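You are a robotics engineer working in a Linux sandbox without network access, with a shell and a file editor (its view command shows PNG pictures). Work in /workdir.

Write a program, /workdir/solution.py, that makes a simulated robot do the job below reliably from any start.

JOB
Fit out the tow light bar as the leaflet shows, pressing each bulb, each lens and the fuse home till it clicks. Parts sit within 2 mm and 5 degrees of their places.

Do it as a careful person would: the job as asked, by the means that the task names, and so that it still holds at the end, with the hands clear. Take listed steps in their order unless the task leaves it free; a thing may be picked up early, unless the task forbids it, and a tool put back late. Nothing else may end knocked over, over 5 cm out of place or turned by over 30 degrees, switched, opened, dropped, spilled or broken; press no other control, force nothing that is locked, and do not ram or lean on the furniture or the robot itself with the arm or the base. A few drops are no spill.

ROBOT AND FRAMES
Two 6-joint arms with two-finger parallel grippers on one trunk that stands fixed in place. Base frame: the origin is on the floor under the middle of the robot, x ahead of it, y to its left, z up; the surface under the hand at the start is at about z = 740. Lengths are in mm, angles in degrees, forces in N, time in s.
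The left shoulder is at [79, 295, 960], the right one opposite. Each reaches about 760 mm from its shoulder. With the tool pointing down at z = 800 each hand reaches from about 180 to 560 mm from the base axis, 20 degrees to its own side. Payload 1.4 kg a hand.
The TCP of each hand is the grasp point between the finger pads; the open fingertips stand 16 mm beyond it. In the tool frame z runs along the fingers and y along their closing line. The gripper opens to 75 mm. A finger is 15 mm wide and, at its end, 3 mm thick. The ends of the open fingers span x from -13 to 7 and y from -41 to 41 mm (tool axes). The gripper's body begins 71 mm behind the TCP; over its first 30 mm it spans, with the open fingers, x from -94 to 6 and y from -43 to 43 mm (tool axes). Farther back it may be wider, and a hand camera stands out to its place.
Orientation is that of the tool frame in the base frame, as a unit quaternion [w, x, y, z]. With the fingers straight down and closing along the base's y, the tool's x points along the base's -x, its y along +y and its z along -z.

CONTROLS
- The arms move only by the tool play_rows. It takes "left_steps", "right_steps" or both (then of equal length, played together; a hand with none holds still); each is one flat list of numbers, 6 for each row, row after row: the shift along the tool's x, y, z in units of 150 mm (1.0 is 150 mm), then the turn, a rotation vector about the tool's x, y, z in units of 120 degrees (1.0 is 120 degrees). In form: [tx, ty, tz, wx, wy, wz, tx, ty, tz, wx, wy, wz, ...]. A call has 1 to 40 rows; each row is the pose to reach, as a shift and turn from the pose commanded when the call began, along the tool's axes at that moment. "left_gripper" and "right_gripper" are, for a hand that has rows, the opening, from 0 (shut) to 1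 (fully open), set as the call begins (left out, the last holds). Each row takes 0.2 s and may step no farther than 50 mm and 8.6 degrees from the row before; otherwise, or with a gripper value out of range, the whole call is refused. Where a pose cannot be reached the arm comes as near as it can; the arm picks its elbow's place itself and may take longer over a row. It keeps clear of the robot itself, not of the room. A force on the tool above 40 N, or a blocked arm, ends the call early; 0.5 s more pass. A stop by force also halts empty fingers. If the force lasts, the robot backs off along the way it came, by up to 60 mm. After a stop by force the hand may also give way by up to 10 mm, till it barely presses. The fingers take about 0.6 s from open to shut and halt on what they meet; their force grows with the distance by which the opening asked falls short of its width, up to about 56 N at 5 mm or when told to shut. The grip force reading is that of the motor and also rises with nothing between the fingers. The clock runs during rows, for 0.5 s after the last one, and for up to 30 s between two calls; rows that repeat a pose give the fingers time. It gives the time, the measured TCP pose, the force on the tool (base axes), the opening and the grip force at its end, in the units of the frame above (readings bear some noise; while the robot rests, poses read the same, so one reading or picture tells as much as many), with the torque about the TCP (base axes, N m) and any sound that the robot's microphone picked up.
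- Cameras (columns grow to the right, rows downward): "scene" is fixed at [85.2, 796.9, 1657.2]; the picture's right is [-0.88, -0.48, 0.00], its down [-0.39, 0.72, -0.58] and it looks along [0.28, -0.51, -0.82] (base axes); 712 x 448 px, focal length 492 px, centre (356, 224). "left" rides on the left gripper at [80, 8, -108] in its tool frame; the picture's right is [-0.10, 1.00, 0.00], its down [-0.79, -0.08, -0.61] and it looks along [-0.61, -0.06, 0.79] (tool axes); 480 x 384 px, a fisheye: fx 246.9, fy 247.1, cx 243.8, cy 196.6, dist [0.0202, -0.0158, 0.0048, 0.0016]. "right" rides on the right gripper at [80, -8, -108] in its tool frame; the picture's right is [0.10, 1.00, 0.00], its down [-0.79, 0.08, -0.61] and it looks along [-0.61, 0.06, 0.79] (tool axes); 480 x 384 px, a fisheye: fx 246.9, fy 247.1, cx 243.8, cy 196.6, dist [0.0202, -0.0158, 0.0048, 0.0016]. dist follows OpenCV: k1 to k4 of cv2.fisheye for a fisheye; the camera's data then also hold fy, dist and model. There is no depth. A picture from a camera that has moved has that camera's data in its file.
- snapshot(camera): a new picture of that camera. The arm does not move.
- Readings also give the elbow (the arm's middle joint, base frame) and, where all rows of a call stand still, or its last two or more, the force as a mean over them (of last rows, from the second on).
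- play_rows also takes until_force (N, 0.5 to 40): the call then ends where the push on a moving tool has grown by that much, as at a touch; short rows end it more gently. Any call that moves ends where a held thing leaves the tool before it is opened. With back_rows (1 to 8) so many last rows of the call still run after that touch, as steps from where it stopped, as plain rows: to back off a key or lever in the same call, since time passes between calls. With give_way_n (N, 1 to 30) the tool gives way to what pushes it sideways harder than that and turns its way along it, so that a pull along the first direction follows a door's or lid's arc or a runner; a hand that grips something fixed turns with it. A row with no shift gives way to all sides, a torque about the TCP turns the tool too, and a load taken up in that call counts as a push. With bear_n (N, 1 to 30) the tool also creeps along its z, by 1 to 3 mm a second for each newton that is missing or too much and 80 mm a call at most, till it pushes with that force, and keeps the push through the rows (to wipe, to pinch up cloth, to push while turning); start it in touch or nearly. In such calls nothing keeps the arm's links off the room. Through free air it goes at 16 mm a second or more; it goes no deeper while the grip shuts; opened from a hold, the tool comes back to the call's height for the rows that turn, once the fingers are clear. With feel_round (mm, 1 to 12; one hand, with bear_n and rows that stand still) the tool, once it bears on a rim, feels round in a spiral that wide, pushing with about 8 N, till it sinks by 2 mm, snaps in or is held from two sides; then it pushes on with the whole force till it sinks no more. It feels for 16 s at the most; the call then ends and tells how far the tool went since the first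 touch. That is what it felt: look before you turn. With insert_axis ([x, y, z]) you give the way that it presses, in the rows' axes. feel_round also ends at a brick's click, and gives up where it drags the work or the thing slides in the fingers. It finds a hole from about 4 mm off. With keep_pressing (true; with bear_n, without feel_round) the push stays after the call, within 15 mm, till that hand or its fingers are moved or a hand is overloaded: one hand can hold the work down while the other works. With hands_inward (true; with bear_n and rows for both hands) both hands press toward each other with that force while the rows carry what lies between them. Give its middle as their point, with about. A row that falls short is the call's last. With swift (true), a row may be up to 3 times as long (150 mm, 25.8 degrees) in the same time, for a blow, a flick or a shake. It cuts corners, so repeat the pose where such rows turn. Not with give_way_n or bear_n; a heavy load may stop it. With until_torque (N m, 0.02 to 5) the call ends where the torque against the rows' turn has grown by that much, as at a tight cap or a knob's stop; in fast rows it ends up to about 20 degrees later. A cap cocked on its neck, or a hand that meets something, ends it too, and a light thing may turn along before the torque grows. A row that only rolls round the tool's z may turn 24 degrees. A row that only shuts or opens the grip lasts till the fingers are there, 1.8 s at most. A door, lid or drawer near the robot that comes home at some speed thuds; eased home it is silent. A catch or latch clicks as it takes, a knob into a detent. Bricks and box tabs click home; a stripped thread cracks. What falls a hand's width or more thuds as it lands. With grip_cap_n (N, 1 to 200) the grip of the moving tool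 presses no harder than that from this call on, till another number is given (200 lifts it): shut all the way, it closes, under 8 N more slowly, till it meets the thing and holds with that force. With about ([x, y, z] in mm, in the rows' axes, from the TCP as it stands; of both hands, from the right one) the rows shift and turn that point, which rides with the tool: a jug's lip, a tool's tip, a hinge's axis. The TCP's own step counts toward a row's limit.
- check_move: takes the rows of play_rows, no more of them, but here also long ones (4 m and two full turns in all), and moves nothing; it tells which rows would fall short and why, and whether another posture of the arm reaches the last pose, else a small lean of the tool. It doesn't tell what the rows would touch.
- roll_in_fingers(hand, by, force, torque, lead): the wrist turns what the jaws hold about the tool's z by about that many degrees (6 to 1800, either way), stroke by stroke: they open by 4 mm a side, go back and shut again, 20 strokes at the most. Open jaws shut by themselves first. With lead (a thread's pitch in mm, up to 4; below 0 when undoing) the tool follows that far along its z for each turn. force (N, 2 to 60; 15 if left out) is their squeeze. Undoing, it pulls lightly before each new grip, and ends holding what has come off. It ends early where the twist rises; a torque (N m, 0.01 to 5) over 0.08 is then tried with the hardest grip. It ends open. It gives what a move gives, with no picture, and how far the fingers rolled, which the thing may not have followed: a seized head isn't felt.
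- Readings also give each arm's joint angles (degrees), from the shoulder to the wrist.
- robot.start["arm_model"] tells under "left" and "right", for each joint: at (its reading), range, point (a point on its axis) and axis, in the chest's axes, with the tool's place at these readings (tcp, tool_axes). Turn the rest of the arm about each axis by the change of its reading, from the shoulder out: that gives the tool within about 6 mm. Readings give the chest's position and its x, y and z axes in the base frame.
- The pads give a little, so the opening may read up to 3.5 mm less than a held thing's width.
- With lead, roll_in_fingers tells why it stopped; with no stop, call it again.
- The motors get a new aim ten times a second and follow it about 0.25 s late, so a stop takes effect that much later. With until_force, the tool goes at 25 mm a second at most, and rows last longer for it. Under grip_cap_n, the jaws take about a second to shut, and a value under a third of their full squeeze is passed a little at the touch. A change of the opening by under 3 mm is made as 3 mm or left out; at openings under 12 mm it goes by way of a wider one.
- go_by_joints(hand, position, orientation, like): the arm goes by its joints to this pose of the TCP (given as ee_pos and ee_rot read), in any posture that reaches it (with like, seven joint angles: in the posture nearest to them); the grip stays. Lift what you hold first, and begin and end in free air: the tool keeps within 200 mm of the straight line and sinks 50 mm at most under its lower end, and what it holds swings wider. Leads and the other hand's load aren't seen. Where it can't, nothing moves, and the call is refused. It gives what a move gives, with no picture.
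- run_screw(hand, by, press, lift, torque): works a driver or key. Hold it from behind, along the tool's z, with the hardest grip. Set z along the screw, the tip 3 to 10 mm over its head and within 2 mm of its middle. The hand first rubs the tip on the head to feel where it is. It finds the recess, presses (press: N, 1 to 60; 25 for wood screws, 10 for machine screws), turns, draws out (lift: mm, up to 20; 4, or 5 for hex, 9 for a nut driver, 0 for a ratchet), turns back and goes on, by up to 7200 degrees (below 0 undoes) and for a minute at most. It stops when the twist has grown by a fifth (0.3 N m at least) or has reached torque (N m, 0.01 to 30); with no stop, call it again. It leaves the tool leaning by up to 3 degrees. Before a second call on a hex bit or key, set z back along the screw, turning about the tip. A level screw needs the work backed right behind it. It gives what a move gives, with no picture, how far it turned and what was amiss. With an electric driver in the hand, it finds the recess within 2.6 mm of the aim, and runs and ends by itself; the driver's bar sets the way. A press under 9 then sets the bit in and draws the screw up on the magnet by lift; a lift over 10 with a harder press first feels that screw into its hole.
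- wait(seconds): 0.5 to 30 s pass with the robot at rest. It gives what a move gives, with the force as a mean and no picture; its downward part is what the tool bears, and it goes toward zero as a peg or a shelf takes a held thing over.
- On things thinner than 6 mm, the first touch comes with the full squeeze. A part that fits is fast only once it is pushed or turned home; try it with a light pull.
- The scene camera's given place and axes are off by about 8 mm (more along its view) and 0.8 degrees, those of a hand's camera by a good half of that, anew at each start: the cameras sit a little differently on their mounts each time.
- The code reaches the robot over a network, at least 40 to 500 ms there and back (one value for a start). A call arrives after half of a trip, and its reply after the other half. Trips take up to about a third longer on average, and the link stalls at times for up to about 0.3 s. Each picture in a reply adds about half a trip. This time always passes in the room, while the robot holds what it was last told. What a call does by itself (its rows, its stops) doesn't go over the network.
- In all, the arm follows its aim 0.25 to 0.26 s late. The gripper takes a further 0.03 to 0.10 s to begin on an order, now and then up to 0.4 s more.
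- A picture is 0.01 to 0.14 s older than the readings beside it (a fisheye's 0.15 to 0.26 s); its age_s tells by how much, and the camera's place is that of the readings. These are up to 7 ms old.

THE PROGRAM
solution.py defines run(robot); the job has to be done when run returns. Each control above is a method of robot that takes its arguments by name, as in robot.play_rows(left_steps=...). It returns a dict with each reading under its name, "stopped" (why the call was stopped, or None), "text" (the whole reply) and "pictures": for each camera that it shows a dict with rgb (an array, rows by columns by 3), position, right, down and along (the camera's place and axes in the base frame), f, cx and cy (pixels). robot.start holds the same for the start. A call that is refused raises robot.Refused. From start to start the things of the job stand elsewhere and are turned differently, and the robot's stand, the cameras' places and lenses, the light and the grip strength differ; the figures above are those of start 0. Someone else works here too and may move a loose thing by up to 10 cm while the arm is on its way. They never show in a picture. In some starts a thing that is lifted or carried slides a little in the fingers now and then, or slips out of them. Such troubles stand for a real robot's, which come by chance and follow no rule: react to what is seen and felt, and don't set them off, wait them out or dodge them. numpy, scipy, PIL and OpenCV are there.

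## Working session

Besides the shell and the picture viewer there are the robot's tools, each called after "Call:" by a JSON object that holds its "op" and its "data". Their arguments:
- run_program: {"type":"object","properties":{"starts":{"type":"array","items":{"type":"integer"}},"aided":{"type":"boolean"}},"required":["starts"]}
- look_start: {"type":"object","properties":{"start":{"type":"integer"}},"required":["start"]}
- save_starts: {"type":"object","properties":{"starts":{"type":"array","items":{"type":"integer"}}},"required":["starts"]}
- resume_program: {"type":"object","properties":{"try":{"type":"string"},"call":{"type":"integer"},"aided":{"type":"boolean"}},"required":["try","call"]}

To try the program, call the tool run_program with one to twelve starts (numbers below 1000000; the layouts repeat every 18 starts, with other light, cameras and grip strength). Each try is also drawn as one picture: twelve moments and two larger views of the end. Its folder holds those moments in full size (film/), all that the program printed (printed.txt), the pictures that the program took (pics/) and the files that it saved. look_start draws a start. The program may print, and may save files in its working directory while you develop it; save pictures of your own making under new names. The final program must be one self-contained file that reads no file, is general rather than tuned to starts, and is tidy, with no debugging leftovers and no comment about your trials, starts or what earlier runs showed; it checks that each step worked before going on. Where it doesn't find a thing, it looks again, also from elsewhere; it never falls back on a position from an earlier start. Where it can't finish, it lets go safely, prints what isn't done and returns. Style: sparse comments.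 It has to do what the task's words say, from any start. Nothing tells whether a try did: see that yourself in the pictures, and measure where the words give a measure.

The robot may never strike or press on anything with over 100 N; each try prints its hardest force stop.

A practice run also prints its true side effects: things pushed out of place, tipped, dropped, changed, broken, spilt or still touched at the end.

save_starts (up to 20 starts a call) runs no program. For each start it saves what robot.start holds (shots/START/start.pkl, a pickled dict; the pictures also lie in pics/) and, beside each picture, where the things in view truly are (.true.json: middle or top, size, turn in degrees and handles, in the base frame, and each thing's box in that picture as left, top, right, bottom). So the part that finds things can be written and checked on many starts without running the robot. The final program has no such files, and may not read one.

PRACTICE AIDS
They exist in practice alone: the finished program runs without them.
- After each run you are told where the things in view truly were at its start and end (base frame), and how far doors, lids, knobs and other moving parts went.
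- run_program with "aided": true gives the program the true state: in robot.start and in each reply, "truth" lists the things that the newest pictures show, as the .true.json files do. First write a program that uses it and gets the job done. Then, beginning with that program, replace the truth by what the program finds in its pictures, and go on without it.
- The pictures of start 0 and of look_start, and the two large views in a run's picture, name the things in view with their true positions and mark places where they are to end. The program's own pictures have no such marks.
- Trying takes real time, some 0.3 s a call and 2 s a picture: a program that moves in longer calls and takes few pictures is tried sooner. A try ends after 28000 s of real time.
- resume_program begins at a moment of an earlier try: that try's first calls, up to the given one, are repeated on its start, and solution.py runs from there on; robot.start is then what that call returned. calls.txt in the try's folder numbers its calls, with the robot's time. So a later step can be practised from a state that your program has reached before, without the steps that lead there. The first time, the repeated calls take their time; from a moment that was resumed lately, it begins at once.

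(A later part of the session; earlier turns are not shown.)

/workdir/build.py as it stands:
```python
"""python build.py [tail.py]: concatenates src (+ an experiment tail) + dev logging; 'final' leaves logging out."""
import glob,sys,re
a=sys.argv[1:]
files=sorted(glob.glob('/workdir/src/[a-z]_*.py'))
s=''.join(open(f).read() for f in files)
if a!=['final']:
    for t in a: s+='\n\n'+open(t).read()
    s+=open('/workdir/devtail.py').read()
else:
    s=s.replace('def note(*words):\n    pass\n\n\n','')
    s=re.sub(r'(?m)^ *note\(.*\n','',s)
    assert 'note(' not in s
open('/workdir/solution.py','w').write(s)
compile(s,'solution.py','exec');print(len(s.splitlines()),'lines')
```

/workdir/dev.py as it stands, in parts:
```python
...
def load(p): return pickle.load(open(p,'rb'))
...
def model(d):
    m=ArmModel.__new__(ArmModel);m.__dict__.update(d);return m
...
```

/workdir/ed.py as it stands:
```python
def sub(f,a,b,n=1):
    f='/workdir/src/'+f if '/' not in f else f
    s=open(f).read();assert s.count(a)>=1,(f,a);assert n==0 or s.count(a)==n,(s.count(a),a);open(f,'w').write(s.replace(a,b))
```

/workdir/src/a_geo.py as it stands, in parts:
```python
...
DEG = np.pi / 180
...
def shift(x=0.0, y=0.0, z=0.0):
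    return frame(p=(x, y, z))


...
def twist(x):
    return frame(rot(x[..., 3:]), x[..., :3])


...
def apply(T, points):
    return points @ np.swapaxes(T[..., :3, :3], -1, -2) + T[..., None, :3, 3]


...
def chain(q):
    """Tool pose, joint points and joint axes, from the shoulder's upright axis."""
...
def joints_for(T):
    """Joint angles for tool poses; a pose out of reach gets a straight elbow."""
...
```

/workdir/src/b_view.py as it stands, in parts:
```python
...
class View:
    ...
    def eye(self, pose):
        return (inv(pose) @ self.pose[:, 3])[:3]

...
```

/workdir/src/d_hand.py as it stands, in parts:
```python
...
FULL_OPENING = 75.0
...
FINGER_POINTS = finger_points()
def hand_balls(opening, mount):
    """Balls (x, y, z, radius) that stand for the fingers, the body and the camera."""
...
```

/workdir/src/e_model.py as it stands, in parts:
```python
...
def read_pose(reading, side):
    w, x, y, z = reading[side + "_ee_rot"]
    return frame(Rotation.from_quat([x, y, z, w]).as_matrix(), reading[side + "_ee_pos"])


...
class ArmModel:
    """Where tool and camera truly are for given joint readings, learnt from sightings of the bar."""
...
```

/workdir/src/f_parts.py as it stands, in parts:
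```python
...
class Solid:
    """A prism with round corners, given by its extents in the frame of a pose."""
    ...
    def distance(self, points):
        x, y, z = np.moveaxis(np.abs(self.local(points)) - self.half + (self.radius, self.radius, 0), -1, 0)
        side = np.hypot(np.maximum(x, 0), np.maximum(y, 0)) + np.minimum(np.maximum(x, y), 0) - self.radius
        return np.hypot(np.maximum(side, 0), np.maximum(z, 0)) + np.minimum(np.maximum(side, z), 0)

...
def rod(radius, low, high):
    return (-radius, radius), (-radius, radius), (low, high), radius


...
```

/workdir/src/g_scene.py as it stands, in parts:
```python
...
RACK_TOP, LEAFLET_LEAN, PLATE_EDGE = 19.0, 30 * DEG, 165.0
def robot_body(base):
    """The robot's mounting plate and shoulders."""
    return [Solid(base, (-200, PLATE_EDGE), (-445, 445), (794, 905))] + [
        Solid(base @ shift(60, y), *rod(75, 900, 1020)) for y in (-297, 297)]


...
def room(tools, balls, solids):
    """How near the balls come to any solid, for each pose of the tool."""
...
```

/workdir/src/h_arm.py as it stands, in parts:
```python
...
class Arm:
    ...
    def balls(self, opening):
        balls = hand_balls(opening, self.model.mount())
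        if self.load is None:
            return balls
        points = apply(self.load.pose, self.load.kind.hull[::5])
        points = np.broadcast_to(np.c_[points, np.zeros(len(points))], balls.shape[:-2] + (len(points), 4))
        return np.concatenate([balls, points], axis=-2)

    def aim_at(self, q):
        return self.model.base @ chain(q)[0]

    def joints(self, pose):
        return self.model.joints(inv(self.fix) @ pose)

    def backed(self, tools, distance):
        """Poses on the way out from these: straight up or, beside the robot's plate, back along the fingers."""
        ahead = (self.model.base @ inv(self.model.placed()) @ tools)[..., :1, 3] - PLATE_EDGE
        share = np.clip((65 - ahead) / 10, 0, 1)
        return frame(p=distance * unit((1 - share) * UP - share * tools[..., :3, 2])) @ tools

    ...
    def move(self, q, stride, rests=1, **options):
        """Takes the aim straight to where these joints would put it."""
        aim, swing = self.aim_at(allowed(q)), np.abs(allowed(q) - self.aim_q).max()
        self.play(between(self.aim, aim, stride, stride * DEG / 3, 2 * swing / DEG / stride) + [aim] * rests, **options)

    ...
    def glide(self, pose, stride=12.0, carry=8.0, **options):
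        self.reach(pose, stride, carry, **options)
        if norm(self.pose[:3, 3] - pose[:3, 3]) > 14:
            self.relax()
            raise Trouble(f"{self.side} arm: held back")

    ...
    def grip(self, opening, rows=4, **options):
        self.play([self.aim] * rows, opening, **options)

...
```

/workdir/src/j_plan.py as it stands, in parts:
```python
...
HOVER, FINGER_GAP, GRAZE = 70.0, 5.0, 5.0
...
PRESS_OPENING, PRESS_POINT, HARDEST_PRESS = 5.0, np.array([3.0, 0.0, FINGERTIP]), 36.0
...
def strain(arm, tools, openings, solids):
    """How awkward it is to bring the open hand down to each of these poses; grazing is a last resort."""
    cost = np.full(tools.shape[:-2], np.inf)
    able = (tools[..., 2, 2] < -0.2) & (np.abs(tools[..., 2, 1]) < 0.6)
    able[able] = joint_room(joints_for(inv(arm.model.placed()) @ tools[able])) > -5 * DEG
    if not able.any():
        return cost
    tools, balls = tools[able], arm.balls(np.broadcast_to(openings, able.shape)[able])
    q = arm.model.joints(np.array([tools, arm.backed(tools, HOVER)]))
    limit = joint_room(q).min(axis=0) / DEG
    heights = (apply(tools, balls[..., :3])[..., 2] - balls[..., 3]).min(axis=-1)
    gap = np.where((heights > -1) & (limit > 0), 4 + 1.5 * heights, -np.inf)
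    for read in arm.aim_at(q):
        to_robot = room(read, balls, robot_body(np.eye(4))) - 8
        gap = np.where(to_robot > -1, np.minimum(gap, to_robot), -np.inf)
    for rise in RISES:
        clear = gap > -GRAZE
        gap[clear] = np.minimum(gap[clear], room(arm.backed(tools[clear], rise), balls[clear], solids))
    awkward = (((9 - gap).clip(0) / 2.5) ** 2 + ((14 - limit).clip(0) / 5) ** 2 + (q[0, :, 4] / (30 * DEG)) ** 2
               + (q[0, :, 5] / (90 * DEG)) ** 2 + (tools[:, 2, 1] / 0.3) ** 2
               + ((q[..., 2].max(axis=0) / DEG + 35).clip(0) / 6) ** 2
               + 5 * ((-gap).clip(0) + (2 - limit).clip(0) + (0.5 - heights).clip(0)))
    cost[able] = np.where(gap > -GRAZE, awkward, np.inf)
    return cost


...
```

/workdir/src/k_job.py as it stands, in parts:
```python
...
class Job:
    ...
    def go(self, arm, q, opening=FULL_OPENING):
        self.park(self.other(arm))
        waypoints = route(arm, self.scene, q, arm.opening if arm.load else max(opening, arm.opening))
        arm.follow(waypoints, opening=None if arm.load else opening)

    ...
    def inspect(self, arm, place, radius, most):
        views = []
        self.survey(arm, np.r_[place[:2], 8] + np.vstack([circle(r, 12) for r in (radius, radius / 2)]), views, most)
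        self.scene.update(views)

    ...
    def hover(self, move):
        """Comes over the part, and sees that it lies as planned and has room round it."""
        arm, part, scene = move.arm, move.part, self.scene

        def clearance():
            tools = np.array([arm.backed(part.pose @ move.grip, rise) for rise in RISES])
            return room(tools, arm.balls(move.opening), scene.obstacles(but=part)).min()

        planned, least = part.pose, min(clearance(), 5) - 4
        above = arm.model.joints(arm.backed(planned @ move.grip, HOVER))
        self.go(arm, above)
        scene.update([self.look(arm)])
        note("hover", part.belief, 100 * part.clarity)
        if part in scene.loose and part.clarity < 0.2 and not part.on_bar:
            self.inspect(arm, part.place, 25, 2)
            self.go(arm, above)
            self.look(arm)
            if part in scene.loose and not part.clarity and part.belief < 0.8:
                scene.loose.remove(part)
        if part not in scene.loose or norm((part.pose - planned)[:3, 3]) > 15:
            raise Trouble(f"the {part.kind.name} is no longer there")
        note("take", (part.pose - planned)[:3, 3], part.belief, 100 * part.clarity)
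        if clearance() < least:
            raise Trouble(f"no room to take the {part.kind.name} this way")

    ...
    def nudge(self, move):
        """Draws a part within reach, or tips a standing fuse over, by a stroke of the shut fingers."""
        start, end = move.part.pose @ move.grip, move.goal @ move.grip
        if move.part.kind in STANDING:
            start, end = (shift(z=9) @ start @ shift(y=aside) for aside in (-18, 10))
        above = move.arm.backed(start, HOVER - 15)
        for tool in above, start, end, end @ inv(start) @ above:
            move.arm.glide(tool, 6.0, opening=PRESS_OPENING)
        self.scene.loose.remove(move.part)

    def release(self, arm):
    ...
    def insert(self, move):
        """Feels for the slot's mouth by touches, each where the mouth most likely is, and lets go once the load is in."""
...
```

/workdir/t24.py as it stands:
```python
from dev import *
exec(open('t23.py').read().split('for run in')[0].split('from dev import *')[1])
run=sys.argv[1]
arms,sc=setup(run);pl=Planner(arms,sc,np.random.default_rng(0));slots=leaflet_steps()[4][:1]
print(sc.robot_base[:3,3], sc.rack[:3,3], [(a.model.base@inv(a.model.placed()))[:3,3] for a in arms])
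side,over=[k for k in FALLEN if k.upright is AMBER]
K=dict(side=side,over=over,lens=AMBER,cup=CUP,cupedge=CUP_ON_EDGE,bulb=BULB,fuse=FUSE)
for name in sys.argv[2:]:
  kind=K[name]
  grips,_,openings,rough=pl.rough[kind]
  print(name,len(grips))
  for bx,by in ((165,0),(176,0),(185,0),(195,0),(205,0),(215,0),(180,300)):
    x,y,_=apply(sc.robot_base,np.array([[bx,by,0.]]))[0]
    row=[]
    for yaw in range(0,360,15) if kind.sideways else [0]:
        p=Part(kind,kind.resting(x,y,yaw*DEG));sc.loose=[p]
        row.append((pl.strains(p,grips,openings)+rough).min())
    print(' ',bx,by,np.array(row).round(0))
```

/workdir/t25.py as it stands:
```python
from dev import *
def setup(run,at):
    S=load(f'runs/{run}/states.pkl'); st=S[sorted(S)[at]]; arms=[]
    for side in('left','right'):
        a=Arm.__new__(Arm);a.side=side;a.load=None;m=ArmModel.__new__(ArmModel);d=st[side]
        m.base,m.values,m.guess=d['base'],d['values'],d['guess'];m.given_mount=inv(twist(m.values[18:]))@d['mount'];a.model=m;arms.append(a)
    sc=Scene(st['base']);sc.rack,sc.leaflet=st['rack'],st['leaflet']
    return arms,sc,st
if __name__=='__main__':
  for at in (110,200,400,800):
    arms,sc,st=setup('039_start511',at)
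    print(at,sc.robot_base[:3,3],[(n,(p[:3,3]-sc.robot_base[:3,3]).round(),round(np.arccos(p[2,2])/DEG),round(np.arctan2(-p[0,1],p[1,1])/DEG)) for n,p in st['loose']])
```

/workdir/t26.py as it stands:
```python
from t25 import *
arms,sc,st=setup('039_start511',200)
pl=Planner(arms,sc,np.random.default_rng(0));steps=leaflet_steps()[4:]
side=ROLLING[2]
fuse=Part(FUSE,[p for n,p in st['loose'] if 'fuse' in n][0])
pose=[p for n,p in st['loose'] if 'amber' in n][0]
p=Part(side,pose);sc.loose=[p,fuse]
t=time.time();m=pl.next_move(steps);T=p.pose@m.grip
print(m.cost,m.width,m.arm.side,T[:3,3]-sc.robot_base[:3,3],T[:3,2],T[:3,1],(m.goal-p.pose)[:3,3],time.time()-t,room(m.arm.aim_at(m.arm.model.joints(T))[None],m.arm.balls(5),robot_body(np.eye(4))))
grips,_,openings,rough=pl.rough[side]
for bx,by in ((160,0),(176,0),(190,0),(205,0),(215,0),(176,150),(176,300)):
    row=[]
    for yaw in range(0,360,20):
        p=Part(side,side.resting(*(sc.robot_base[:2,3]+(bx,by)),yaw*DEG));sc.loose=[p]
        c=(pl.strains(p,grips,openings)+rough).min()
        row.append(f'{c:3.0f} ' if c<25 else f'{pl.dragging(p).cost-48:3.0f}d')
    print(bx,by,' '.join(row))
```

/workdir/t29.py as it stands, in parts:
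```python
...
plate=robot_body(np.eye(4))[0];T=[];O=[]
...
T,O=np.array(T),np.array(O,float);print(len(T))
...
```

```bash
cd /workdir; grep -v " bar \| sight " runs/041_start511/log.txt | head -24 | cut -c1-260; grep -c . runs/041_start511/log.txt; grep TROUBLE runs/041_start511/log.txt | cut -d' ' -f2- | cut -c1-150 | sort | uniq -c
```

```text
92 LOOSE ('fuse', 90, array([313.,  21., 747.]), -104, np.float64(11.2)) ('amber lens', 105, array([178.,   9., 769.]), -74, np.float64(4.3))
92 FETCH 0 left 55.37 52.00 -33.19 [-287.3 1.8 26.6]
94 hover 1.34 0.00
101 take [-0.9 -1.8 0.0] 2.70 35.50
102 TROUBLE left arm: left hand out of reach, approached as far as the arm can: row 3 (row 3: the arm would meet the robot's body; short by 8.0 mm and 1.0 degrees)
116 LOOSE ('amber lens', 105, array([177.,   6., 768.]), -73, np.float64(5.1)) ('fuse', 90, array([313.,  20., 747.]), -104, np.float64(4.3))
116 FETCH 0 left 63.22 56.00 -35.16 [-289.0 41.1 26.0]
118 hover 1.50 0.00
124 take [-0.1 0.2 0.1] 2.37 28.12
125 TROUBLE left arm: left hand out of reach, approached as far as the arm can: row 3 (row 3: the arm would meet the robot's body; short by 7.0 mm and 0.0 degrees)
132 TROUBLE left arm: stopped in row 20 (left hand): the arm was blocked (arm near the robot's body); the commanded pose is now the measured one
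134 LOOSE ('fuse', 90, array([313.,  20., 747.]), -103, np.float64(3.0)) ('amber lens', 105, array([177.,   6., 769.]), -73, np.float64(2.4))
134 FETCH 0 left 63.44 56.00 -35.16 [-289.1 -0.9 26.1]
136 hover 1.50 0.00
143 take [0.2 0.5 0.8] 3.21 29.72
144 TROUBLE left arm: left hand out of reach, approached as far as the arm can: row 2 (row 2: the arm would meet the robot's body; short by 3.0 mm and 0.0 degrees)
159 LOOSE ('amber lens', 105, array([176.,   6., 769.]), -74, np.float64(5.0)) ('fuse', 90, array([313.,  18., 747.]), -103, np.float64(3.7))
159 FETCH 0 left 61.58 56.00 -35.16 [-290.2 41.8 26.7]
161 hover 1.50 0.00
167 take [0.2 -0.9 0.2] 3.25 29.13
168 TROUBLE left arm: left hand out of reach, approached as far as the arm can: row 3 (row 3: the arm would meet the robot's body; short by 8.0 mm and 0.0 degrees)
183 LOOSE ('fuse', 90, array([313.,  20., 747.]), -104, np.float64(6.1)) ('amber lens', 105, array([177.,   5., 769.]), -72, np.float64(5.9))
183 NO WAY
224 MOVE amber lens [-335.7 20.6 26.7] left 56.05 [-290.4 -0.5 26.7] 52.00
177
      1 TROUBLE left arm: left hand out of reach, approached as far as the arm can: row 1 (row 1: the arm would meet the robot's body; short by 4.0 mm and 0.0
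      2 TROUBLE left arm: left hand out of reach, approached as far as the arm can: row 2 (row 2: the arm would meet the robot's body; short by 3.0 mm and 0.0
      1 TROUBLE left arm: left hand out of reach, approached as far as the arm can: row 2 (row 2: the arm would meet the robot's body; short by 4.0 mm and 0.0
      1 TROUBLE left arm: left hand out of reach, approached as far as the arm can: row 3 (row 3: the arm would meet the robot's body; short by 6.0 mm and 0.0
      1 TROUBLE left arm: left hand out of reach, approached as far as the arm can: row 3 (row 3: the arm would meet the robot's body; short by 7.0 mm and 0.0
      1 TROUBLE left arm: left hand out of reach, approached as far as the arm can: row 3 (row 3: the arm would meet the robot's body; short by 8.0 mm and 0.0
      2 TROUBLE left arm: left hand out of reach, approached as far as the arm can: row 3 (row 3: the arm would meet the robot's body; short by 8.0 mm and 1.0
      1 TROUBLE left arm: left hand out of reach, approached as far as the arm can: row 4 (row 4: the arm would meet the robot's body; short by 6.0 mm and 0.0
      1 TROUBLE left arm: stopped in row 20 (left hand): the arm was blocked (arm near the robot's body); the commanded pose is now the measured one
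      1 TROUBLE no amber lens is in sight and in reach
```

```bash
cd /workdir; sed -n 86,150p src/a_geo.py; cat > t32.py <<'E'
exec(open('t29.py').read().split('def clear')[0])
nb=len(FINGER_POINTS)+12
S,L=load('runs/040_start0/calls.pkl');base=ArmModel(S,'right').base
d=np.array([room(t[None],hand_balls(o,M)[:nb],[plate])[0] for t,o in zip(T,O)])
print(np.percentile(d,[0,5,25,50,75,90,95,100]))
def show(T,base,tag):
    q=joints_for(inv(base)@T);pose,pts,axes=chain(q);pts=apply(base,pts)
    fore=np.linspace(pts[2],pts[3],20)
    print(tag,'q',(q/DEG).round(),'j4',pts[3].round(),plate.distance(pts[3]).round(),'j5',pts[4].round(),plate.distance(pts[4]).round(),'j6',pts[5].round(),plate.distance(pts[5]).round(),'fore',plate.distance(fore).min().round(),'hand',room(T[None],hand_balls(5,M)[nb:],[plate]).round())
for i in np.argsort(-d)[:16]: show(T[i],base,round(d[i]))
S,L=load('runs/041_start511/calls.pkl');base=ArmModel(S,'left').base;ST=load('runs/041_start511/states.pkl');M=ST[100]['left']['mount']
for n,(name,kw,r) in enumerate(L):
    if "robot's body" in r.get('text',''): show(read_pose(r,'left'),base,n+1)
E
python t32.py
```

```text
# -------------------------------------------------------------- kinematics

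SHOULDER, UPPER_ARM, FOREARM, WRIST, TOOL_X, TOOL_Z = 20.0, 264.0, 252.25, 74.0, 44.0, 166.3
JOINT_LOW = np.array([-140, -25, -158, -99, -84, -115]) * DEG
JOINT_HIGH = np.array([140, 170, -12, 71, 84, 115]) * DEG
JOINT_STIFFNESS = np.array([80, 80, 80, 10, 10, 10]) * 1000.0


def chain(q):
    """Tool pose, joint points and joint axes, from the shoulder's upright axis."""
    swivel, side, roll = q[..., 0], q[..., 4, None], q[..., 5, None]
    out = np.stack([np.cos(swivel), np.sin(swivel), 0 * swivel], -1)
    left = np.cross(UP, out)
    slope = np.cumsum(q[..., 1:4], axis=-1)[..., None]
    links = np.cos(slope) * out[..., None, :] + np.sin(slope) * UP
    shoulder = SHOULDER * out
    elbow = shoulder + UPPER_ARM * links[..., 0, :]
    wrist = elbow + FOREARM * links[..., 1, :]
    hub = wrist + WRIST * links[..., 2, :]
    hinge = np.cross(links[..., 2, :], left)
    z = np.cos(side) * links[..., 2, :] + np.sin(side) * left
    x = -np.cos(roll) * hinge - np.sin(roll) * np.cross(z, hinge)
    pose = frame(np.stack([x, np.cross(z, x), z], -1), hub + TOOL_X * x + TOOL_Z * z)
    points = np.stack([0 * out, shoulder, elbow, wrist, hub, hub], -2)
    axes = np.stack([0 * out + UP, -left, -left, -left, np.cross(links[..., 2, :], left), z], -2)
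    return pose, points, axes


def joints_for(T):
    """Joint angles for tool poses; a pose out of reach gets a straight elbow."""
    x, z = T[..., :3, 0], T[..., :3, 2]
    hub = T[..., :3, 3] - TOOL_X * x - TOOL_Z * z
    swivel = np.arctan2(hub[..., 1], hub[..., 0])
    out = np.stack([np.cos(swivel), np.sin(swivel), 0 * swivel], -1)
    left = np.cross(UP, out)
    last = np.arctan2(z[..., 2], dot(z, out))
    last = wrap(last + np.pi / 2) - np.pi / 2
    hinge = -np.sin(last)[..., None] * out + np.cos(last)[..., None] * UP
    reach = dot(hub, out) - WRIST * np.cos(last) - SHOULDER
    rise = hub[..., 2] - WRIST * np.sin(last)
    cosine = (reach ** 2 + rise ** 2 - UPPER_ARM ** 2 - FOREARM ** 2) / (2 * UPPER_ARM * FOREARM)
    bend = np.arccos(np.clip(cosine, -1, 1))
    first = np.arctan2(rise, reach) + np.arctan2(FOREARM * np.sin(bend), UPPER_ARM + FOREARM * np.cos(bend))
    side = np.arcsin(np.clip(dot(z, left), -1, 1))
    roll = np.arctan2(-dot(x, np.cross(z, hinge)), -dot(x, hinge))
    return np.stack([swivel, first, -bend, last - first + bend, side, roll], -1)


def joint_room(q):
    return np.minimum(q - JOINT_LOW, JOINT_HIGH - q).min(axis=-1)


def jacobian(q, point):
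    _, points, axes = chain(q)
    return np.vstack([np.cross(axes, point - points).T, axes.T])


TUCKED = joints_for(frame(tool_axes(0.0, 10 * DEG), (300, 0, 10)))


def tucked(swivel):
    return np.r_[swivel, TUCKED[1:]]
241
[-9.96 -0.34  0.45  0.97  1.56  2.34  5.61 33.73]
34 q [  38.   41. -110.  -17.   56.   45.] j4 [ 304. -109.  898.] 139.0 j5 [ 308. -106.  825.] 143.0 j6 [ 308. -106.  825.] 143.0 fore 131.0 hand [-8.]
33 q [  36.   39. -113.   -5.   64.   46.] j4 [ 299. -128.  882.] 134.0 j5 [ 310. -120.  810.] 145.0 j6 [ 310. -120.  810.] 145.0 fore 125.0 hand [-6.]
24 q [  38.   35. -109.  -12.   66.   42.] j4 [ 301. -114.  869.] 136.0 j5 [ 305. -111.  795.] 140.0 j6 [ 305. -111.  795.] 140.0 fore 125.0 hand [-8.]
22 q [  39.   36. -107.  -21.   62.   42.] j4 [ 305. -101.  878.] 140.0 j5 [ 302. -102.  804.] 137.0 j6 [ 302. -102.  804.] 137.0 fore 128.0 hand [-9.]
21 q [  37.   42. -111.  -15.   62.   37.] j4 [ 304. -113.  902.] 139.0 j5 [ 310. -109.  829.] 145.0 j6 [ 310. -109.  829.] 145.0 fore 132.0 hand [-8.]
15 q [  49.   53. -104.  -35.   34.    8.] j4 [282. -44. 976.] 137.0 j5 [286. -39. 902.] 121.0 j6 [286. -39. 902.] 121.0 fore 137.0 hand [-5.]
14 q [  46.   62. -121.   -6.   34.    4.] j4 [ 249. -101.  976.] 110.0 j5 [271. -78. 908.] 106.0 j6 [271. -78. 908.] 106.0 fore 110.0 hand [-2.]
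11 q [  48.   57. -110.  -24.   35.    6.] j4 [272. -68. 979.] 130.0 j5 [283. -56. 906.] 118.0 j6 [283. -56. 906.] 118.0 fore 130.0 hand [-3.]
9 q [  45.   61. -121.   -5.   40.    3.] j4 [ 252. -106.  970.] 108.0 j5 [273. -84. 903.] 108.0 j6 [273. -84. 903.] 108.0 fore 108.0 hand [-3.]
8 q [  45.   44. -100.  -39.   44.   20.] j4 [307. -50. 937.] 146.0 j5 [303. -53. 864.] 138.0 j6 [303. -53. 864.] 138.0 fore 142.0 hand [-10.]
7 q [  45.   49. -107.  -26.   45.    8.] j4 [291. -69. 947.] 133.0 j5 [297. -64. 873.] 132.0 j6 [297. -64. 873.] 132.0 fore 132.0 hand [-4.]
7 q [ 44.  38. -98. -42.  52.  30.] j4 [314. -55. 902.] 149.0 j5 [302. -66. 830.] 137.0 j6 [302. -66. 830.] 137.0 fore 137.0 hand [-11.]
6 q [  43.   41. -102.  -34.   54.   16.] j4 [310. -66. 915.] 146.0 j5 [306. -70. 841.] 141.0 j6 [306. -70. 841.] 141.0 fore 138.0 hand [-7.]
3 q [ 45.  35. -94. -48.  53.  20.] j4 [319. -40. 898.] 154.0 j5 [304. -55. 827.] 139.0 j6 [304. -55. 827.] 139.0 fore 139.0 hand [-6.]
3 q [  51.   52. -102.  -36.   30.    5.] j4 [277. -33. 974.] 131.0 j5 [280. -29. 900.] 115.0 j6 [280. -29. 900.] 115.0 fore 131.0 hand [-4.]
3 q [ 48.  40. -95. -46.  48.   8.] j4 [308. -29. 924.] 144.0 j5 [298. -40. 852.] 133.0 j6 [298. -40. 852.] 133.0 fore 137.0 hand [-5.]
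102 q [ -32.   73. -125.  -28.  -53.   33.] j4 [ 273.  167. 1014.] 154.0 j5 [284. 161. 941.] 124.0 j6 [284. 161. 941.] 124.0 fore 154.0 hand [32.]
125 q [ -30.   72. -127.  -24.  -57.   33.] j4 [ 273.  176. 1003.] 146.0 j5 [284. 169. 930.] 122.0 j6 [284. 169. 930.] 122.0 fore 146.0 hand [29.]
132 q [-85.  88. -92. -80.   3.  22.] j4 [  83.   21. 1204.] 299.0 j5 [  84.   13. 1131.] 226.0 j6 [  84.   13. 1131.] 226.0 fore 299.0 hand [60.]
144 q [ -30.   72. -127.  -25.  -57.   34.] j4 [ 274.  177. 1003.] 146.0 j5 [284. 171. 930.] 122.0 j6 [284. 171. 930.] 122.0 fore 146.0 hand [29.]
168 q [ -31.   71. -126.  -26.  -57.   35.] j4 [ 276.  173. 1003.] 148.0 j5 [286. 167. 930.] 123.0 j6 [286. 167. 930.] 123.0 fore 148.0 hand [32.]
237 q [ -32.   74. -125.  -28.  -53.   32.] j4 [ 272.  165. 1016.] 154.0 j5 [283. 158. 943.] 124.0 j6 [283. 158. 943.] 124.0 fore 154.0 hand [32.]
261 q [ -30.   72. -126.  -26.  -57.   34.] j4 [ 274.  174. 1004.] 148.0 j5 [285. 168. 931.] 123.0 j6 [285. 168. 931.] 123.0 fore 148.0 hand [30.]
286 q [ -34.   77. -124.  -32.  -48.   30.] j4 [ 267.  158. 1032.] 163.0 j5 [278. 150. 959.] 126.0 j6 [278. 150. 959.] 126.0 fore 163.0 hand [29.]
308 q [ -30.   72. -127.  -25.  -57.   34.] j4 [ 274.  176. 1005.] 148.0 j5 [285. 169. 932.] 123.0 j6 [285. 169. 932.] 123.0 fore 148.0 hand [30.]
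332 q [ -31.   70. -126.  -26.  -57.   34.] j4 [ 276.  171. 1001.] 147.0 j5 [286. 165. 928.] 123.0 j6 [286. 165. 928.] 123.0 fore 147.0 hand [31.]
356 q [ -30.   72. -127.  -25.  -57.   33.] j4 [ 272.  177. 1004.] 146.0 j5 [284. 170. 932.] 122.0 j6 [284. 170. 932.] 122.0 fore 146.0 hand [29.]
```

```bash
cd /workdir; grep -l "blocked" runs/0[23]*/log.txt runs/0[23]*/printed.txt | tr '\n' ' '; grep -h "blocked" runs/0[23]*/log.txt runs/0[23]*/printed.txt | cut -c1-150 | head; cat > t33.py <<'E'
from t25 import *
S,L=load('runs/041_start511/calls.pkl');ST=load('runs/041_start511/states.pkl');base=ArmModel(S,'left').base;M=ST[100]['left']['mount'];plate=robot_body(np.eye(4))
for n in (101,124,143,129,130,131,132,133):
    name,kw,r=L[n]
    if 'left_steps' not in kw: print(n,name);continue
    aims=ST[n]['left']['aim']@twist(np.reshape(kw['left_steps'],(-1,6))*Arm.ROW_UNITS);rd=read_pose(r,'left')
    print(n+1,len(aims),'open75',room(aims[-4:],hand_balls(75,M),plate),'shut',room(aims[-4:],hand_balls(5,M),plate),'read75',room(rd[None],hand_balls(75,M),plate),r['left_grip_width'])
    if n>128:
        print('   from',ST[n]['left']['aim'][:3,3],'to',aims[-1][:3,3],'read',rd[:3,3],'q',(joints_for(inv(base)@aims[[0,len(aims)//2,-1]])/DEG).round().tolist(),r['left_ft_force'],r['right_ee_pos'],r['right_elbow'])
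E
python t33.py
```

```text
runs/020_start23/log.txt runs/021_start19/log.txt runs/021_start23/log.txt runs/021_start29/log.txt runs/022_start12/log.txt runs/035_start408/log.txt runs/035_start412/log.txt runs/035_start408/printed.txt 168 TROUBLE right arm: stopped in row 16 (right hand): the arm was blocked; the commanded pose is now the measured one
521 TROUBLE left arm: stopped in row 3 (left hand): the arm was blocked; the commanded pose is now the measured one
522 TROUBLE in recovery: left arm: stopped in row 2 (left hand): the arm was blocked; the commanded pose is now the measured one
888 TROUBLE right arm: stopped in row 5 (right hand): the arm was blocked (hand on something outside); the commanded pose is now the measured one
597 TROUBLE right arm: stopped in row 2 (right hand): the arm was blocked (hand on something outside); the commanded pose is now the measured one
113 TROUBLE right arm: stopped in row 5 (right hand): the arm was blocked (hand on something outside); the commanded pose is now the measured one
267 TROUBLE right arm: stopped in row 4 (right hand): the arm was blocked; the commanded pose is now the measured one
270 TROUBLE right arm: stopped in row 19 (right hand): the arm was blocked; the commanded pose is now the measured one
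273 TROUBLE right arm: stopped in row 20 (right hand): the arm was blocked; the commanded pose is now the measured one
275 TROUBLE right arm: stopped in row 6 (right hand): the arm was blocked; the commanded pose is now the measured one
102 4 open75 [ 1.47 -0.49 -2.46 -2.46] shut [30.02 28.03 26.04 26.04] read75 [2.39] 45.1
125 4 open75 [ 0.8  -0.48 -1.76 -1.76] shut [28.28 27.33 26.24 26.24] read75 [1.71] 45.1
144 4 open75 [ 0.81 -1.18 -3.18 -3.18] shut [28.77 26.8  24.83 24.83] read75 [1.2] 44.7
   from [207.17  74.33 817.45] to [201.25  62.08 810.47] read [205.6  70.7 814.1] q [[-30.0, 72.0, -127.0, -26.0, -57.0, 34.0], [-32.0, 71.0, -128.0, -21.0, -57.0, 30.0], [-32.0, 71.0, -128.0, -21.0, -57.0, 30.0]] [-0.9, 1.5, -0.1] [186.4, -570.5, 969.5] [79.9, -343.1, 1223.1]
130 5 open75 [23.19 23.88 24.58 24.58] shut [49.24 49.88 50.53 50.53] read75 [22.22] 14.3
   from [226.13 112.52 849.24] to [228.92 118.02 878.83] read [226.5 118.8 878.3] q [[-19.0, 76.0, -119.0, -54.0, -58.0, 53.0], [-18.0, 78.0, -118.0, -58.0, -58.0, 54.0], [-18.0, 79.0, -117.0, -61.0, -58.0, 55.0]] [-0.3, 0.0, 0.6] [186.3, -570.8, 970.0] [79.9, -343.1, 1223.1]
130 play_rows
132 20 open75 [36.83 39.6  42.76 45.94] shut [37.95 41.8  46.09 50.34] read75 [40.93] 74.6
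   from [226.5 118.8 878.3] to [ 73.55  35.   968.68] read [106.6  38.4 962.3] q [[-18.0, 80.0, -114.0, -63.0, -52.0, 50.0], [-37.0, 84.0, -94.0, -75.0, -11.0, 18.0], [-94.0, 88.0, -91.0, -81.0, 6.0, 22.0]] [-0.1, -0.4, 0.6] [186.4, -570.5, 969.5] [79.9, -343.1, 1223.1]
133 2 open75 [40.93 40.93] shut [43.97 43.97] read75 [40.93] 74.6
   from [106.6  38.4 962.3] to [106.6  38.4 962.3] read [106.7  38.5 962.3] q [[-85.0, 88.0, -92.0, -80.0, 3.0, 22.0], [-85.0, 88.0, -92.0, -80.0, 3.0, 22.0], [-85.0, 88.0, -92.0, -80.0, 3.0, 22.0]] [0.7, -0.7, 0.0] [186.4, -570.5, 969.5] [79.9, -343.1, 1223.1]
133 play_rows
```

```bash
cd /workdir; cat > t34.py <<'E'
from dev import *
S,L=load('runs/041_start511/calls.pkl')
print(L[131][2]['text'][-700:])
print([ (n, L[n][2].get('left_ee_pos')) for n in range(132,137)])
out=[]
for f in sorted(glob.glob('runs/0[34]*/states.pkl')):
    ST=load(f)
    for side,s in(('left',1),('right',-1)):
        q=np.array([st[side]['q'] for st in ST.values()])
        if len(q): out.append((round((s*q[:,0]).min()/DEG),f.split('/')[1],side,int((s*q[:,0]<-80*DEG).sum()),len(q)))
print(sorted(out)[:16])
E
python t34.py
```

```text
orce: 0.1
left_joint angles: [85.3, 1.9, 0.0, 106.2, 65.9, 93.0, -21.5]
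left_elbow: [61.9, 271.0, 1223.9]
right_ee_pos: [186.4, -570.5, 969.5]
right_ee_rot: [0.078, 0.538, 0.838, -0.043]
right_ft_force: [-0.1, -0.2, -0.5]
right_torque: [-0.04, 0.01, 0.03]
right_grip_width: 74.6
right_grasp_force: 0.0
right_joint angles: [-65.4, 6.0, 0.0, 99.8, 64.1, 89.3, 0.0]
right_elbow: [79.9, -343.1, 1223.1]
left joints allow a turn about the tool's z of: [100.0, -150.0]
chest position: [-0.0, 0.1, 960.0]
chest axes: [[1.0, 0.0, 0.0], [0.0, 1.0, 0.0], [0.0, 0.0, 1.0]]
stops so far: 1
stopped in row 20 (left hand): the arm was blocked (arm near the robot's body); the commanded pose is now the measured one
[(132, [106.7, 38.5, 962.3]), (133, [106.7, 38.5, 962.3]), (134, [206.2, 76.0, 817.4]), (135, None), (136, [187.2, 0.6, 968.5])]
[(-85, '041_start511', 'left', 3, 372), (-80, '036_start427', 'right', 0, 857), (-75, '036_start422', 'right', 0, 575), (-75, '036_start429', 'left', 0, 484), (-73, '035_start409', 'left', 0, 951), (-71, '039_start511', 'right', 0, 867), (-70, '033_start203', 'left', 0, 961), (-70, '033_start207', 'left', 0, 875), (-70, '033_start211', 'left', 0, 790), (-70, '033_start211', 'right', 0, 790), (-70, '035_start405', 'left', 0, 1064), (-70, '035_start409', 'right', 0, 951), (-69, '035_start404', 'left', 0, 1518), (-69, '035_start410', 'left', 0, 611), (-68, '033_start203', 'right', 0, 961), (-68, '035_start401', 'left', 0, 585)]
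```

View /workdir/start0/pics/000_scene.png

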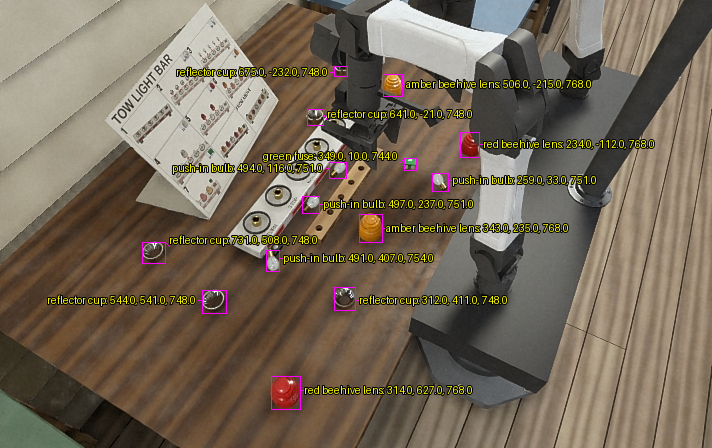

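```bash
cd /workdir; python - <<'E'
import json,numpy as np
d=json.load(open('start0/pics/000_scene.json'));R=np.array([d['right'],d['down'],d['along']]).T;e=np.array(d['position'])
def ray(u,v): return R@np.array([(u-d['cx'])/d['f'],(v-d['cy'])/d['f'],1])
for z in (860,905):
    for n,(u,v) in dict(post=(590,193),fl_l=(567,190),fl_r=(613,196),p_l=(575,182),p_r=(604,196),corner=(408,320),back=(548,372),sh=(503,283)).items():
        r=ray(u,v);print(z,n,(e+r*(z-e[2])/r[2]).round())
for u,v in ((700,35),(660,95),(620,150)):
    r=ray(u,v);print((e+r*(0-e[1])/r[1]).round())
E
```

```text
860 post [-31.  -0. 860.]
860 fl_l [ 13.  15. 860.]
860 fl_r [-75. -15. 860.]
860 p_l [  4. -15. 860.]
860 p_r [-58.  -6. 860.]
860 corner [179. 439. 860.]
860 back [-61. 412. 860.]
860 sh [ 57. 289. 860.]
905 post [-25.  45. 905.]
905 fl_l [ 17.  59. 905.]
905 fl_r [-66.  31. 905.]
905 p_l [  8.  31. 905.]
905 p_r [-50.  39. 905.]
905 corner [173. 459. 905.]
905 back [-53. 433. 905.]
905 sh [ 59. 318. 905.]
[ -45.    0. 1233.]
[ -43.    0. 1123.]
[-36.   0. 991.]
```

```bash
cd /workdir; cat > /tmp/e9.py <<'E'
import sys; sys.path.insert(0,'/workdir')
from ed import sub
sub('g_scene.py','''    """The robot's mounting plate and shoulders."""
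    return [Solid(base, (-200, PLATE_EDGE), (-445, 445), (794, 905))] + [
''','''    """The robot's mounting plate, post and shoulders."""
    return [Solid(base, (-200, PLATE_EDGE), (-445, 445), (794, 905)), Solid(base @ shift(-35), *rod(40, 900, 1700))] + [
''')
sub('j_plan.py','''    for read in arm.aim_at(q):
        to_robot = room(read, balls, robot_body(np.eye(4))) - 8
''','''    for read, hand in zip(arm.aim_at(q), (balls, arm.balls(FULL_OPENING))):
        to_robot = room(read, hand, robot_body(np.eye(4))) - 8
''')
sub('k_job.py','''        above = move.arm.backed(start, HOVER - 15)
        for tool in above, start, end, end @ inv(start) @ above:
            move.arm.glide(tool, 6.0, opening=PRESS_OPENING)
''','''        above = move.arm.backed(start, HOVER - 15)
        move.arm.grip(PRESS_OPENING)
        for tool in above, start, end, end @ inv(start) @ above:
            move.arm.glide(tool, 6.0)
''')
E
python /tmp/e9.py
python t26.py;  python t24.py 036_start414 lens cup fuse bulb
```

```text
[-559.66 -186.93 -744.35] [-117.  -24.    0.] [array([553.54, 189.6 , 742.8 ]), array([552.51, 191.65, 743.56])]
lens 624
  165 0 [14.]
  176 0 [7.]
  185 0 [4.]
  195 0 [2.]
  205 0 [1.]
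  215 0 [1.]
  180 300 [2.]
cup 720
  165 0 [inf]
  176 0 [inf]
  185 0 [inf]
  195 0 [2.]
  205 0 [1.]
  215 0 [1.]
  180 300 [inf]
fuse 546
  165 0 [inf inf inf inf inf inf inf inf inf inf inf inf inf inf inf inf inf inf inf inf inf inf inf inf]
  176 0 [inf inf inf inf inf inf inf inf inf inf inf inf inf inf inf inf inf inf inf inf inf inf inf inf]
  185 0 [ 7.  7.  9. 14. inf 10.  8.  6.  7.  9.  9.  8.  7.  7.  9. 14. inf  7.  7. 10. 18. inf  9.  8.]
  195 0 [2. 2. 3. 4. 5. 6. 6. 6. 6. 7. 4. 3. 2. 2. 3. 4. 5. 6. 6. 6. 6. 8. 4. 3.]
  205 0 [2. 2. 2. 3. 3. 4. 6. 5. 4. 3. 2. 2. 2. 2. 2. 3. 3. 4. 6. 5. 4. 3. 2. 2.]
  215 0 [1. 2. 2. 3. 3. 3. 5. 4. 3. 3. 2. 2. 1. 2. 2. 3. 3. 3. 5. 4. 3. 3. 2. 2.]
  180 300 [inf inf inf inf inf inf 25. 18. 20. inf inf inf inf inf inf 10. 12. 15. inf inf inf inf inf inf]
bulb 2964
  165 0 [inf inf inf inf inf inf inf inf inf inf inf inf inf inf inf inf inf inf inf inf inf inf inf inf]
  176 0 [15. 16. 17. 17. 18. 19. 31. 35. 18. 16. 15. 15. 15. 16. 17. 17. 18. 19. 31. 35. 18. 16. 15. 15.]
  185 0 [10. 11. 10. 11. 11. 13. 14. 12. 12. 11. 10. 10. 10. 11. 10. 11. 11. 12. 14. 12. 12. 11. 10. 10.]
  195 0 [2. 2. 2. 2. 3. 4. 5. 4. 3. 2. 3. 3. 2. 2. 2. 2. 3. 4. 4. 4. 3. 2. 3. 3.]
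  205 0 [2. 1. 2. 2. 2. 2. 2. 2. 2. 2. 2. 2. 2. 1. 2. 2. 2. 2. 2. 2. 2. 2. 2. 2.]
  215 0 [1. 1. 2. 2. 2. 2. 2. 2. 2. 2. 2. 1. 1. 1. 2. 2. 2. 2. 2. 2. 2. 2. 2. 1.]
  180 300 [10.  9.  9.  9. 10. 12. 20. 12. 10.  9.  9.  9. 10.  9.  9.  9. 10. 12. 20. 12. 10.  9.  9.  9.]Traceback (most recent call last):
  File "/workdir/t26.py", line 8, in <module>
    t=time.time();m=pl.next_move(steps);T=p.pose@m.grip
                                          ~~~~~~^~~~~~~
ValueError: matmul: Input operand 1 does not have enough dimensions (has 0, gufunc core with signature (n?,k),(k,m?)->(n?,m?) requires 1)
```

```bash
cd /workdir; cat > /tmp/e10.py <<'E'
import sys; sys.path.insert(0,'/workdir')
from ed import sub
sub('j_plan.py','''    for read, hand in zip(arm.aim_at(q), (balls, arm.balls(FULL_OPENING))):
        to_robot = room(read, hand, robot_body(np.eye(4))) - 8
''','''    for read in arm.aim_at(q):
        to_robot = room(read, balls, robot_body(np.eye(4))) - 8
''')
sub('k_job.py','''        above = arm.model.joints(arm.backed(planned @ move.grip, HOVER))
        self.go(arm, above)
''','''        above = arm.model.joints(arm.backed(planned @ move.grip, HOVER))
        opening = FULL_OPENING if move.width else move.opening
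        self.go(arm, above, opening)
''')
sub('k_job.py','''            self.inspect(arm, part.place, 25, 2)
            self.go(arm, above)
''','''            self.inspect(arm, part.place, 25, 2)
            self.go(arm, above, opening)
''')
E
python /tmp/e10.py; python t26.py; python build.py x14.py
```

```text
57.46270556192256 0 left [185.09  19.94 775.37] [-0.33 -0.76 -0.56] [ 0.81  0.06 -0.58] [ 45.32 -21.13   0.  ] 2.332415819168091 [11.44]
160 0 infd infd infd infd infd infd infd infd infd infd infd infd infd infd infd infd infd infd
176 0   7   14  infd infd   5d   5d   5d   5d   5    3    6    5d   5d   5d   6d infd infd  12 
190 0   2    2   10  infd   3d   3d   3d   3    1    1    2    4    3d   3d   3d infd   7    2 
205 0   1    1    2    4    3d   3d   3    2    2    1    1    2    3    3d   3d   4    2    2 
215 0   1    1    2    2   17   14    2    2    1    1    1    2    2   13   22    2    2    1 
176 150   4   12  infd infd   4d   4d   4d   4d   7    1    4    5d   5d   5d   7d infd infd  16 
176 300   2    9  infd infd   4d   4d   4d   4d   4    0    3   10d  10d  10d  10d infd infd  13 
2059 lines
```

Call:
{"op": "resume_program", "data": {"try": "037_start511", "call": 795}}

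```text
start 511: the program ran to its end; ended at 2324 s after 300 calls; force stops 0; side effects: none; picture: runs/042_start511/film.png
truly, at the start (base frame, mm): reflector cup middle [588.0, 252.0, 748.0], turned -57.0 degrees; reflector cup middle [335.0, 139.0, 748.0], turned 87.0 degrees; reflector cup middle [273.0, -473.0, 748.0], turned -152.0 degrees; reflector cup middle [292.0, 320.0, 748.0], turned -57.0 degrees; reflector cup middle [444.0, -447.0, 748.0], turned 87.0 degrees; push-in bulb middle [354.0, -75.0, 751.0], turned 104.0 degrees; amber beehive lens middle [243.0, -346.0, 768.0], turned 68.0 degrees; push-in bulb middle [250.0, 26.0, 751.0], turned -59.0 degrees; red beehive lens middle [578.0, 40.0, 768.0], turned 125.0 degrees; push-in bulb middle [267.0, -129.0, 751.0], turned -148.0 degrees; white beehive lens middle [351.0, -407.0, 768.0], turned 96.0 degrees; push-in bulb middle [259.0, -69.0, 751.0], turned -52.0 degrees; red beehive lens middle [606.0, -413.0, 768.0], turned -37.0 degrees; push-in bulb middle [407.0, -249.0, 751.0], turned 120.0 degrees; amber beehive lens middle [415.0, 203.0, 768.0], turned 152.0 degrees; green fuse middle [314.0, 25.0, 744.0], turned -13.0 degrees
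truly, at the end (base frame, mm): amber beehive lens middle [510.0, -185.0, 809.0], turned -138.0 degrees; red beehive lens middle [510.0, 70.0, 809.0], turned 81.0 degrees; white beehive lens middle [510.0, -15.0, 809.0], turned 142.0 degrees; red beehive lens middle [510.0, -100.0, 809.0], turned 6.0 degrees; amber beehive lens middle [510.0, 155.0, 809.0], turned 152.0 degrees; green fuse middle [268.0, -74.0, 744.0], turned 91.0 degrees
Stopped: enough
Not fitted: fuse
```

```bash
cd /workdir; grep -v " bar \| sight \| step \| press " runs/042_start511/log.txt | cut -c1-230
```

```text
85 LOOSE ('fuse', 90, array([312.,  21., 746.]), -105, np.float64(11.6)) ('amber lens', 105, array([176.,   7., 768.]), -72, np.float64(2.6))
85 NO WAY
124 MOVE amber lens [-334.0 20.9 27.0] left 59.82 [-288.7 -0.2 27.0] 56.00
129 hover 1.50 0.00
135 take [-0.9 -0.5 0.0] 3.25 29.57
149 MOVE amber lens [-324.3 0.6 27.3] left 52.49 [-279.0 -20.5 27.3] 44.00
151 hover 2.36 0.00
158 take [1.2 0.9 -0.1] 3.54 42.05
171 MOVE amber lens [-320.1 -7.8 27.2] left 20.89 [-255.0 280.0 26.7] 36.00
173 hover 2.47 39.69
173 take [-0.3 -0.5 -0.0] 2.47 39.69
177 at [-0.2 0.4 -1.2]
178 width 50.60
191 MOVE amber lens [-253.9 281.5 26.5] left 0.97 [-175.0 -260.0 24.3] 54.00
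194 hover 2.81 50.62
194 take [1.1 0.4 0.3] 2.81 50.62
199 at [0.1 -0.3 0.3]
200 width 50.60
214 MOVE amber lens [-179.6 -240.0 16.6] right 0.04 amber lens 1 20.00
218 hover 2.03 49.68
218 take [-0.9 0.8 0.1] 2.03 49.68
225 at [-0.3 0.3 -0.4]
226 width 50.40
229 held [0.3 0.0 0.3] [-0.1 0.0 0.0]
232 held [-0.1 0.1 0.7] [-0.1 0.1 0.1]
239 touch [0.0 0.0] [0.7 0.8 54.9] 4.00
241 held [0.1 0.0 0.2] [0.0 -0.0 -0.0]
250 end [-0.5 -0.7 43.5] 0.30
254 pressing 0.06 right [14.2 42.7 -52.5 -69.3 -0.7 3.7]
259 contact right 12.00 [0.4 -0.3 1.3] 7.10
266 MOVE fuse [-198.1 34.1 4.3] left 11.75 [-235.0 -60.0 4.4] 4.00
270 hover 1.45 0.00
278 take [0.1 -0.8 -0.4] 4.13 48.76
281 at [-0.7 0.5 0.1]
282 width 28.40
```

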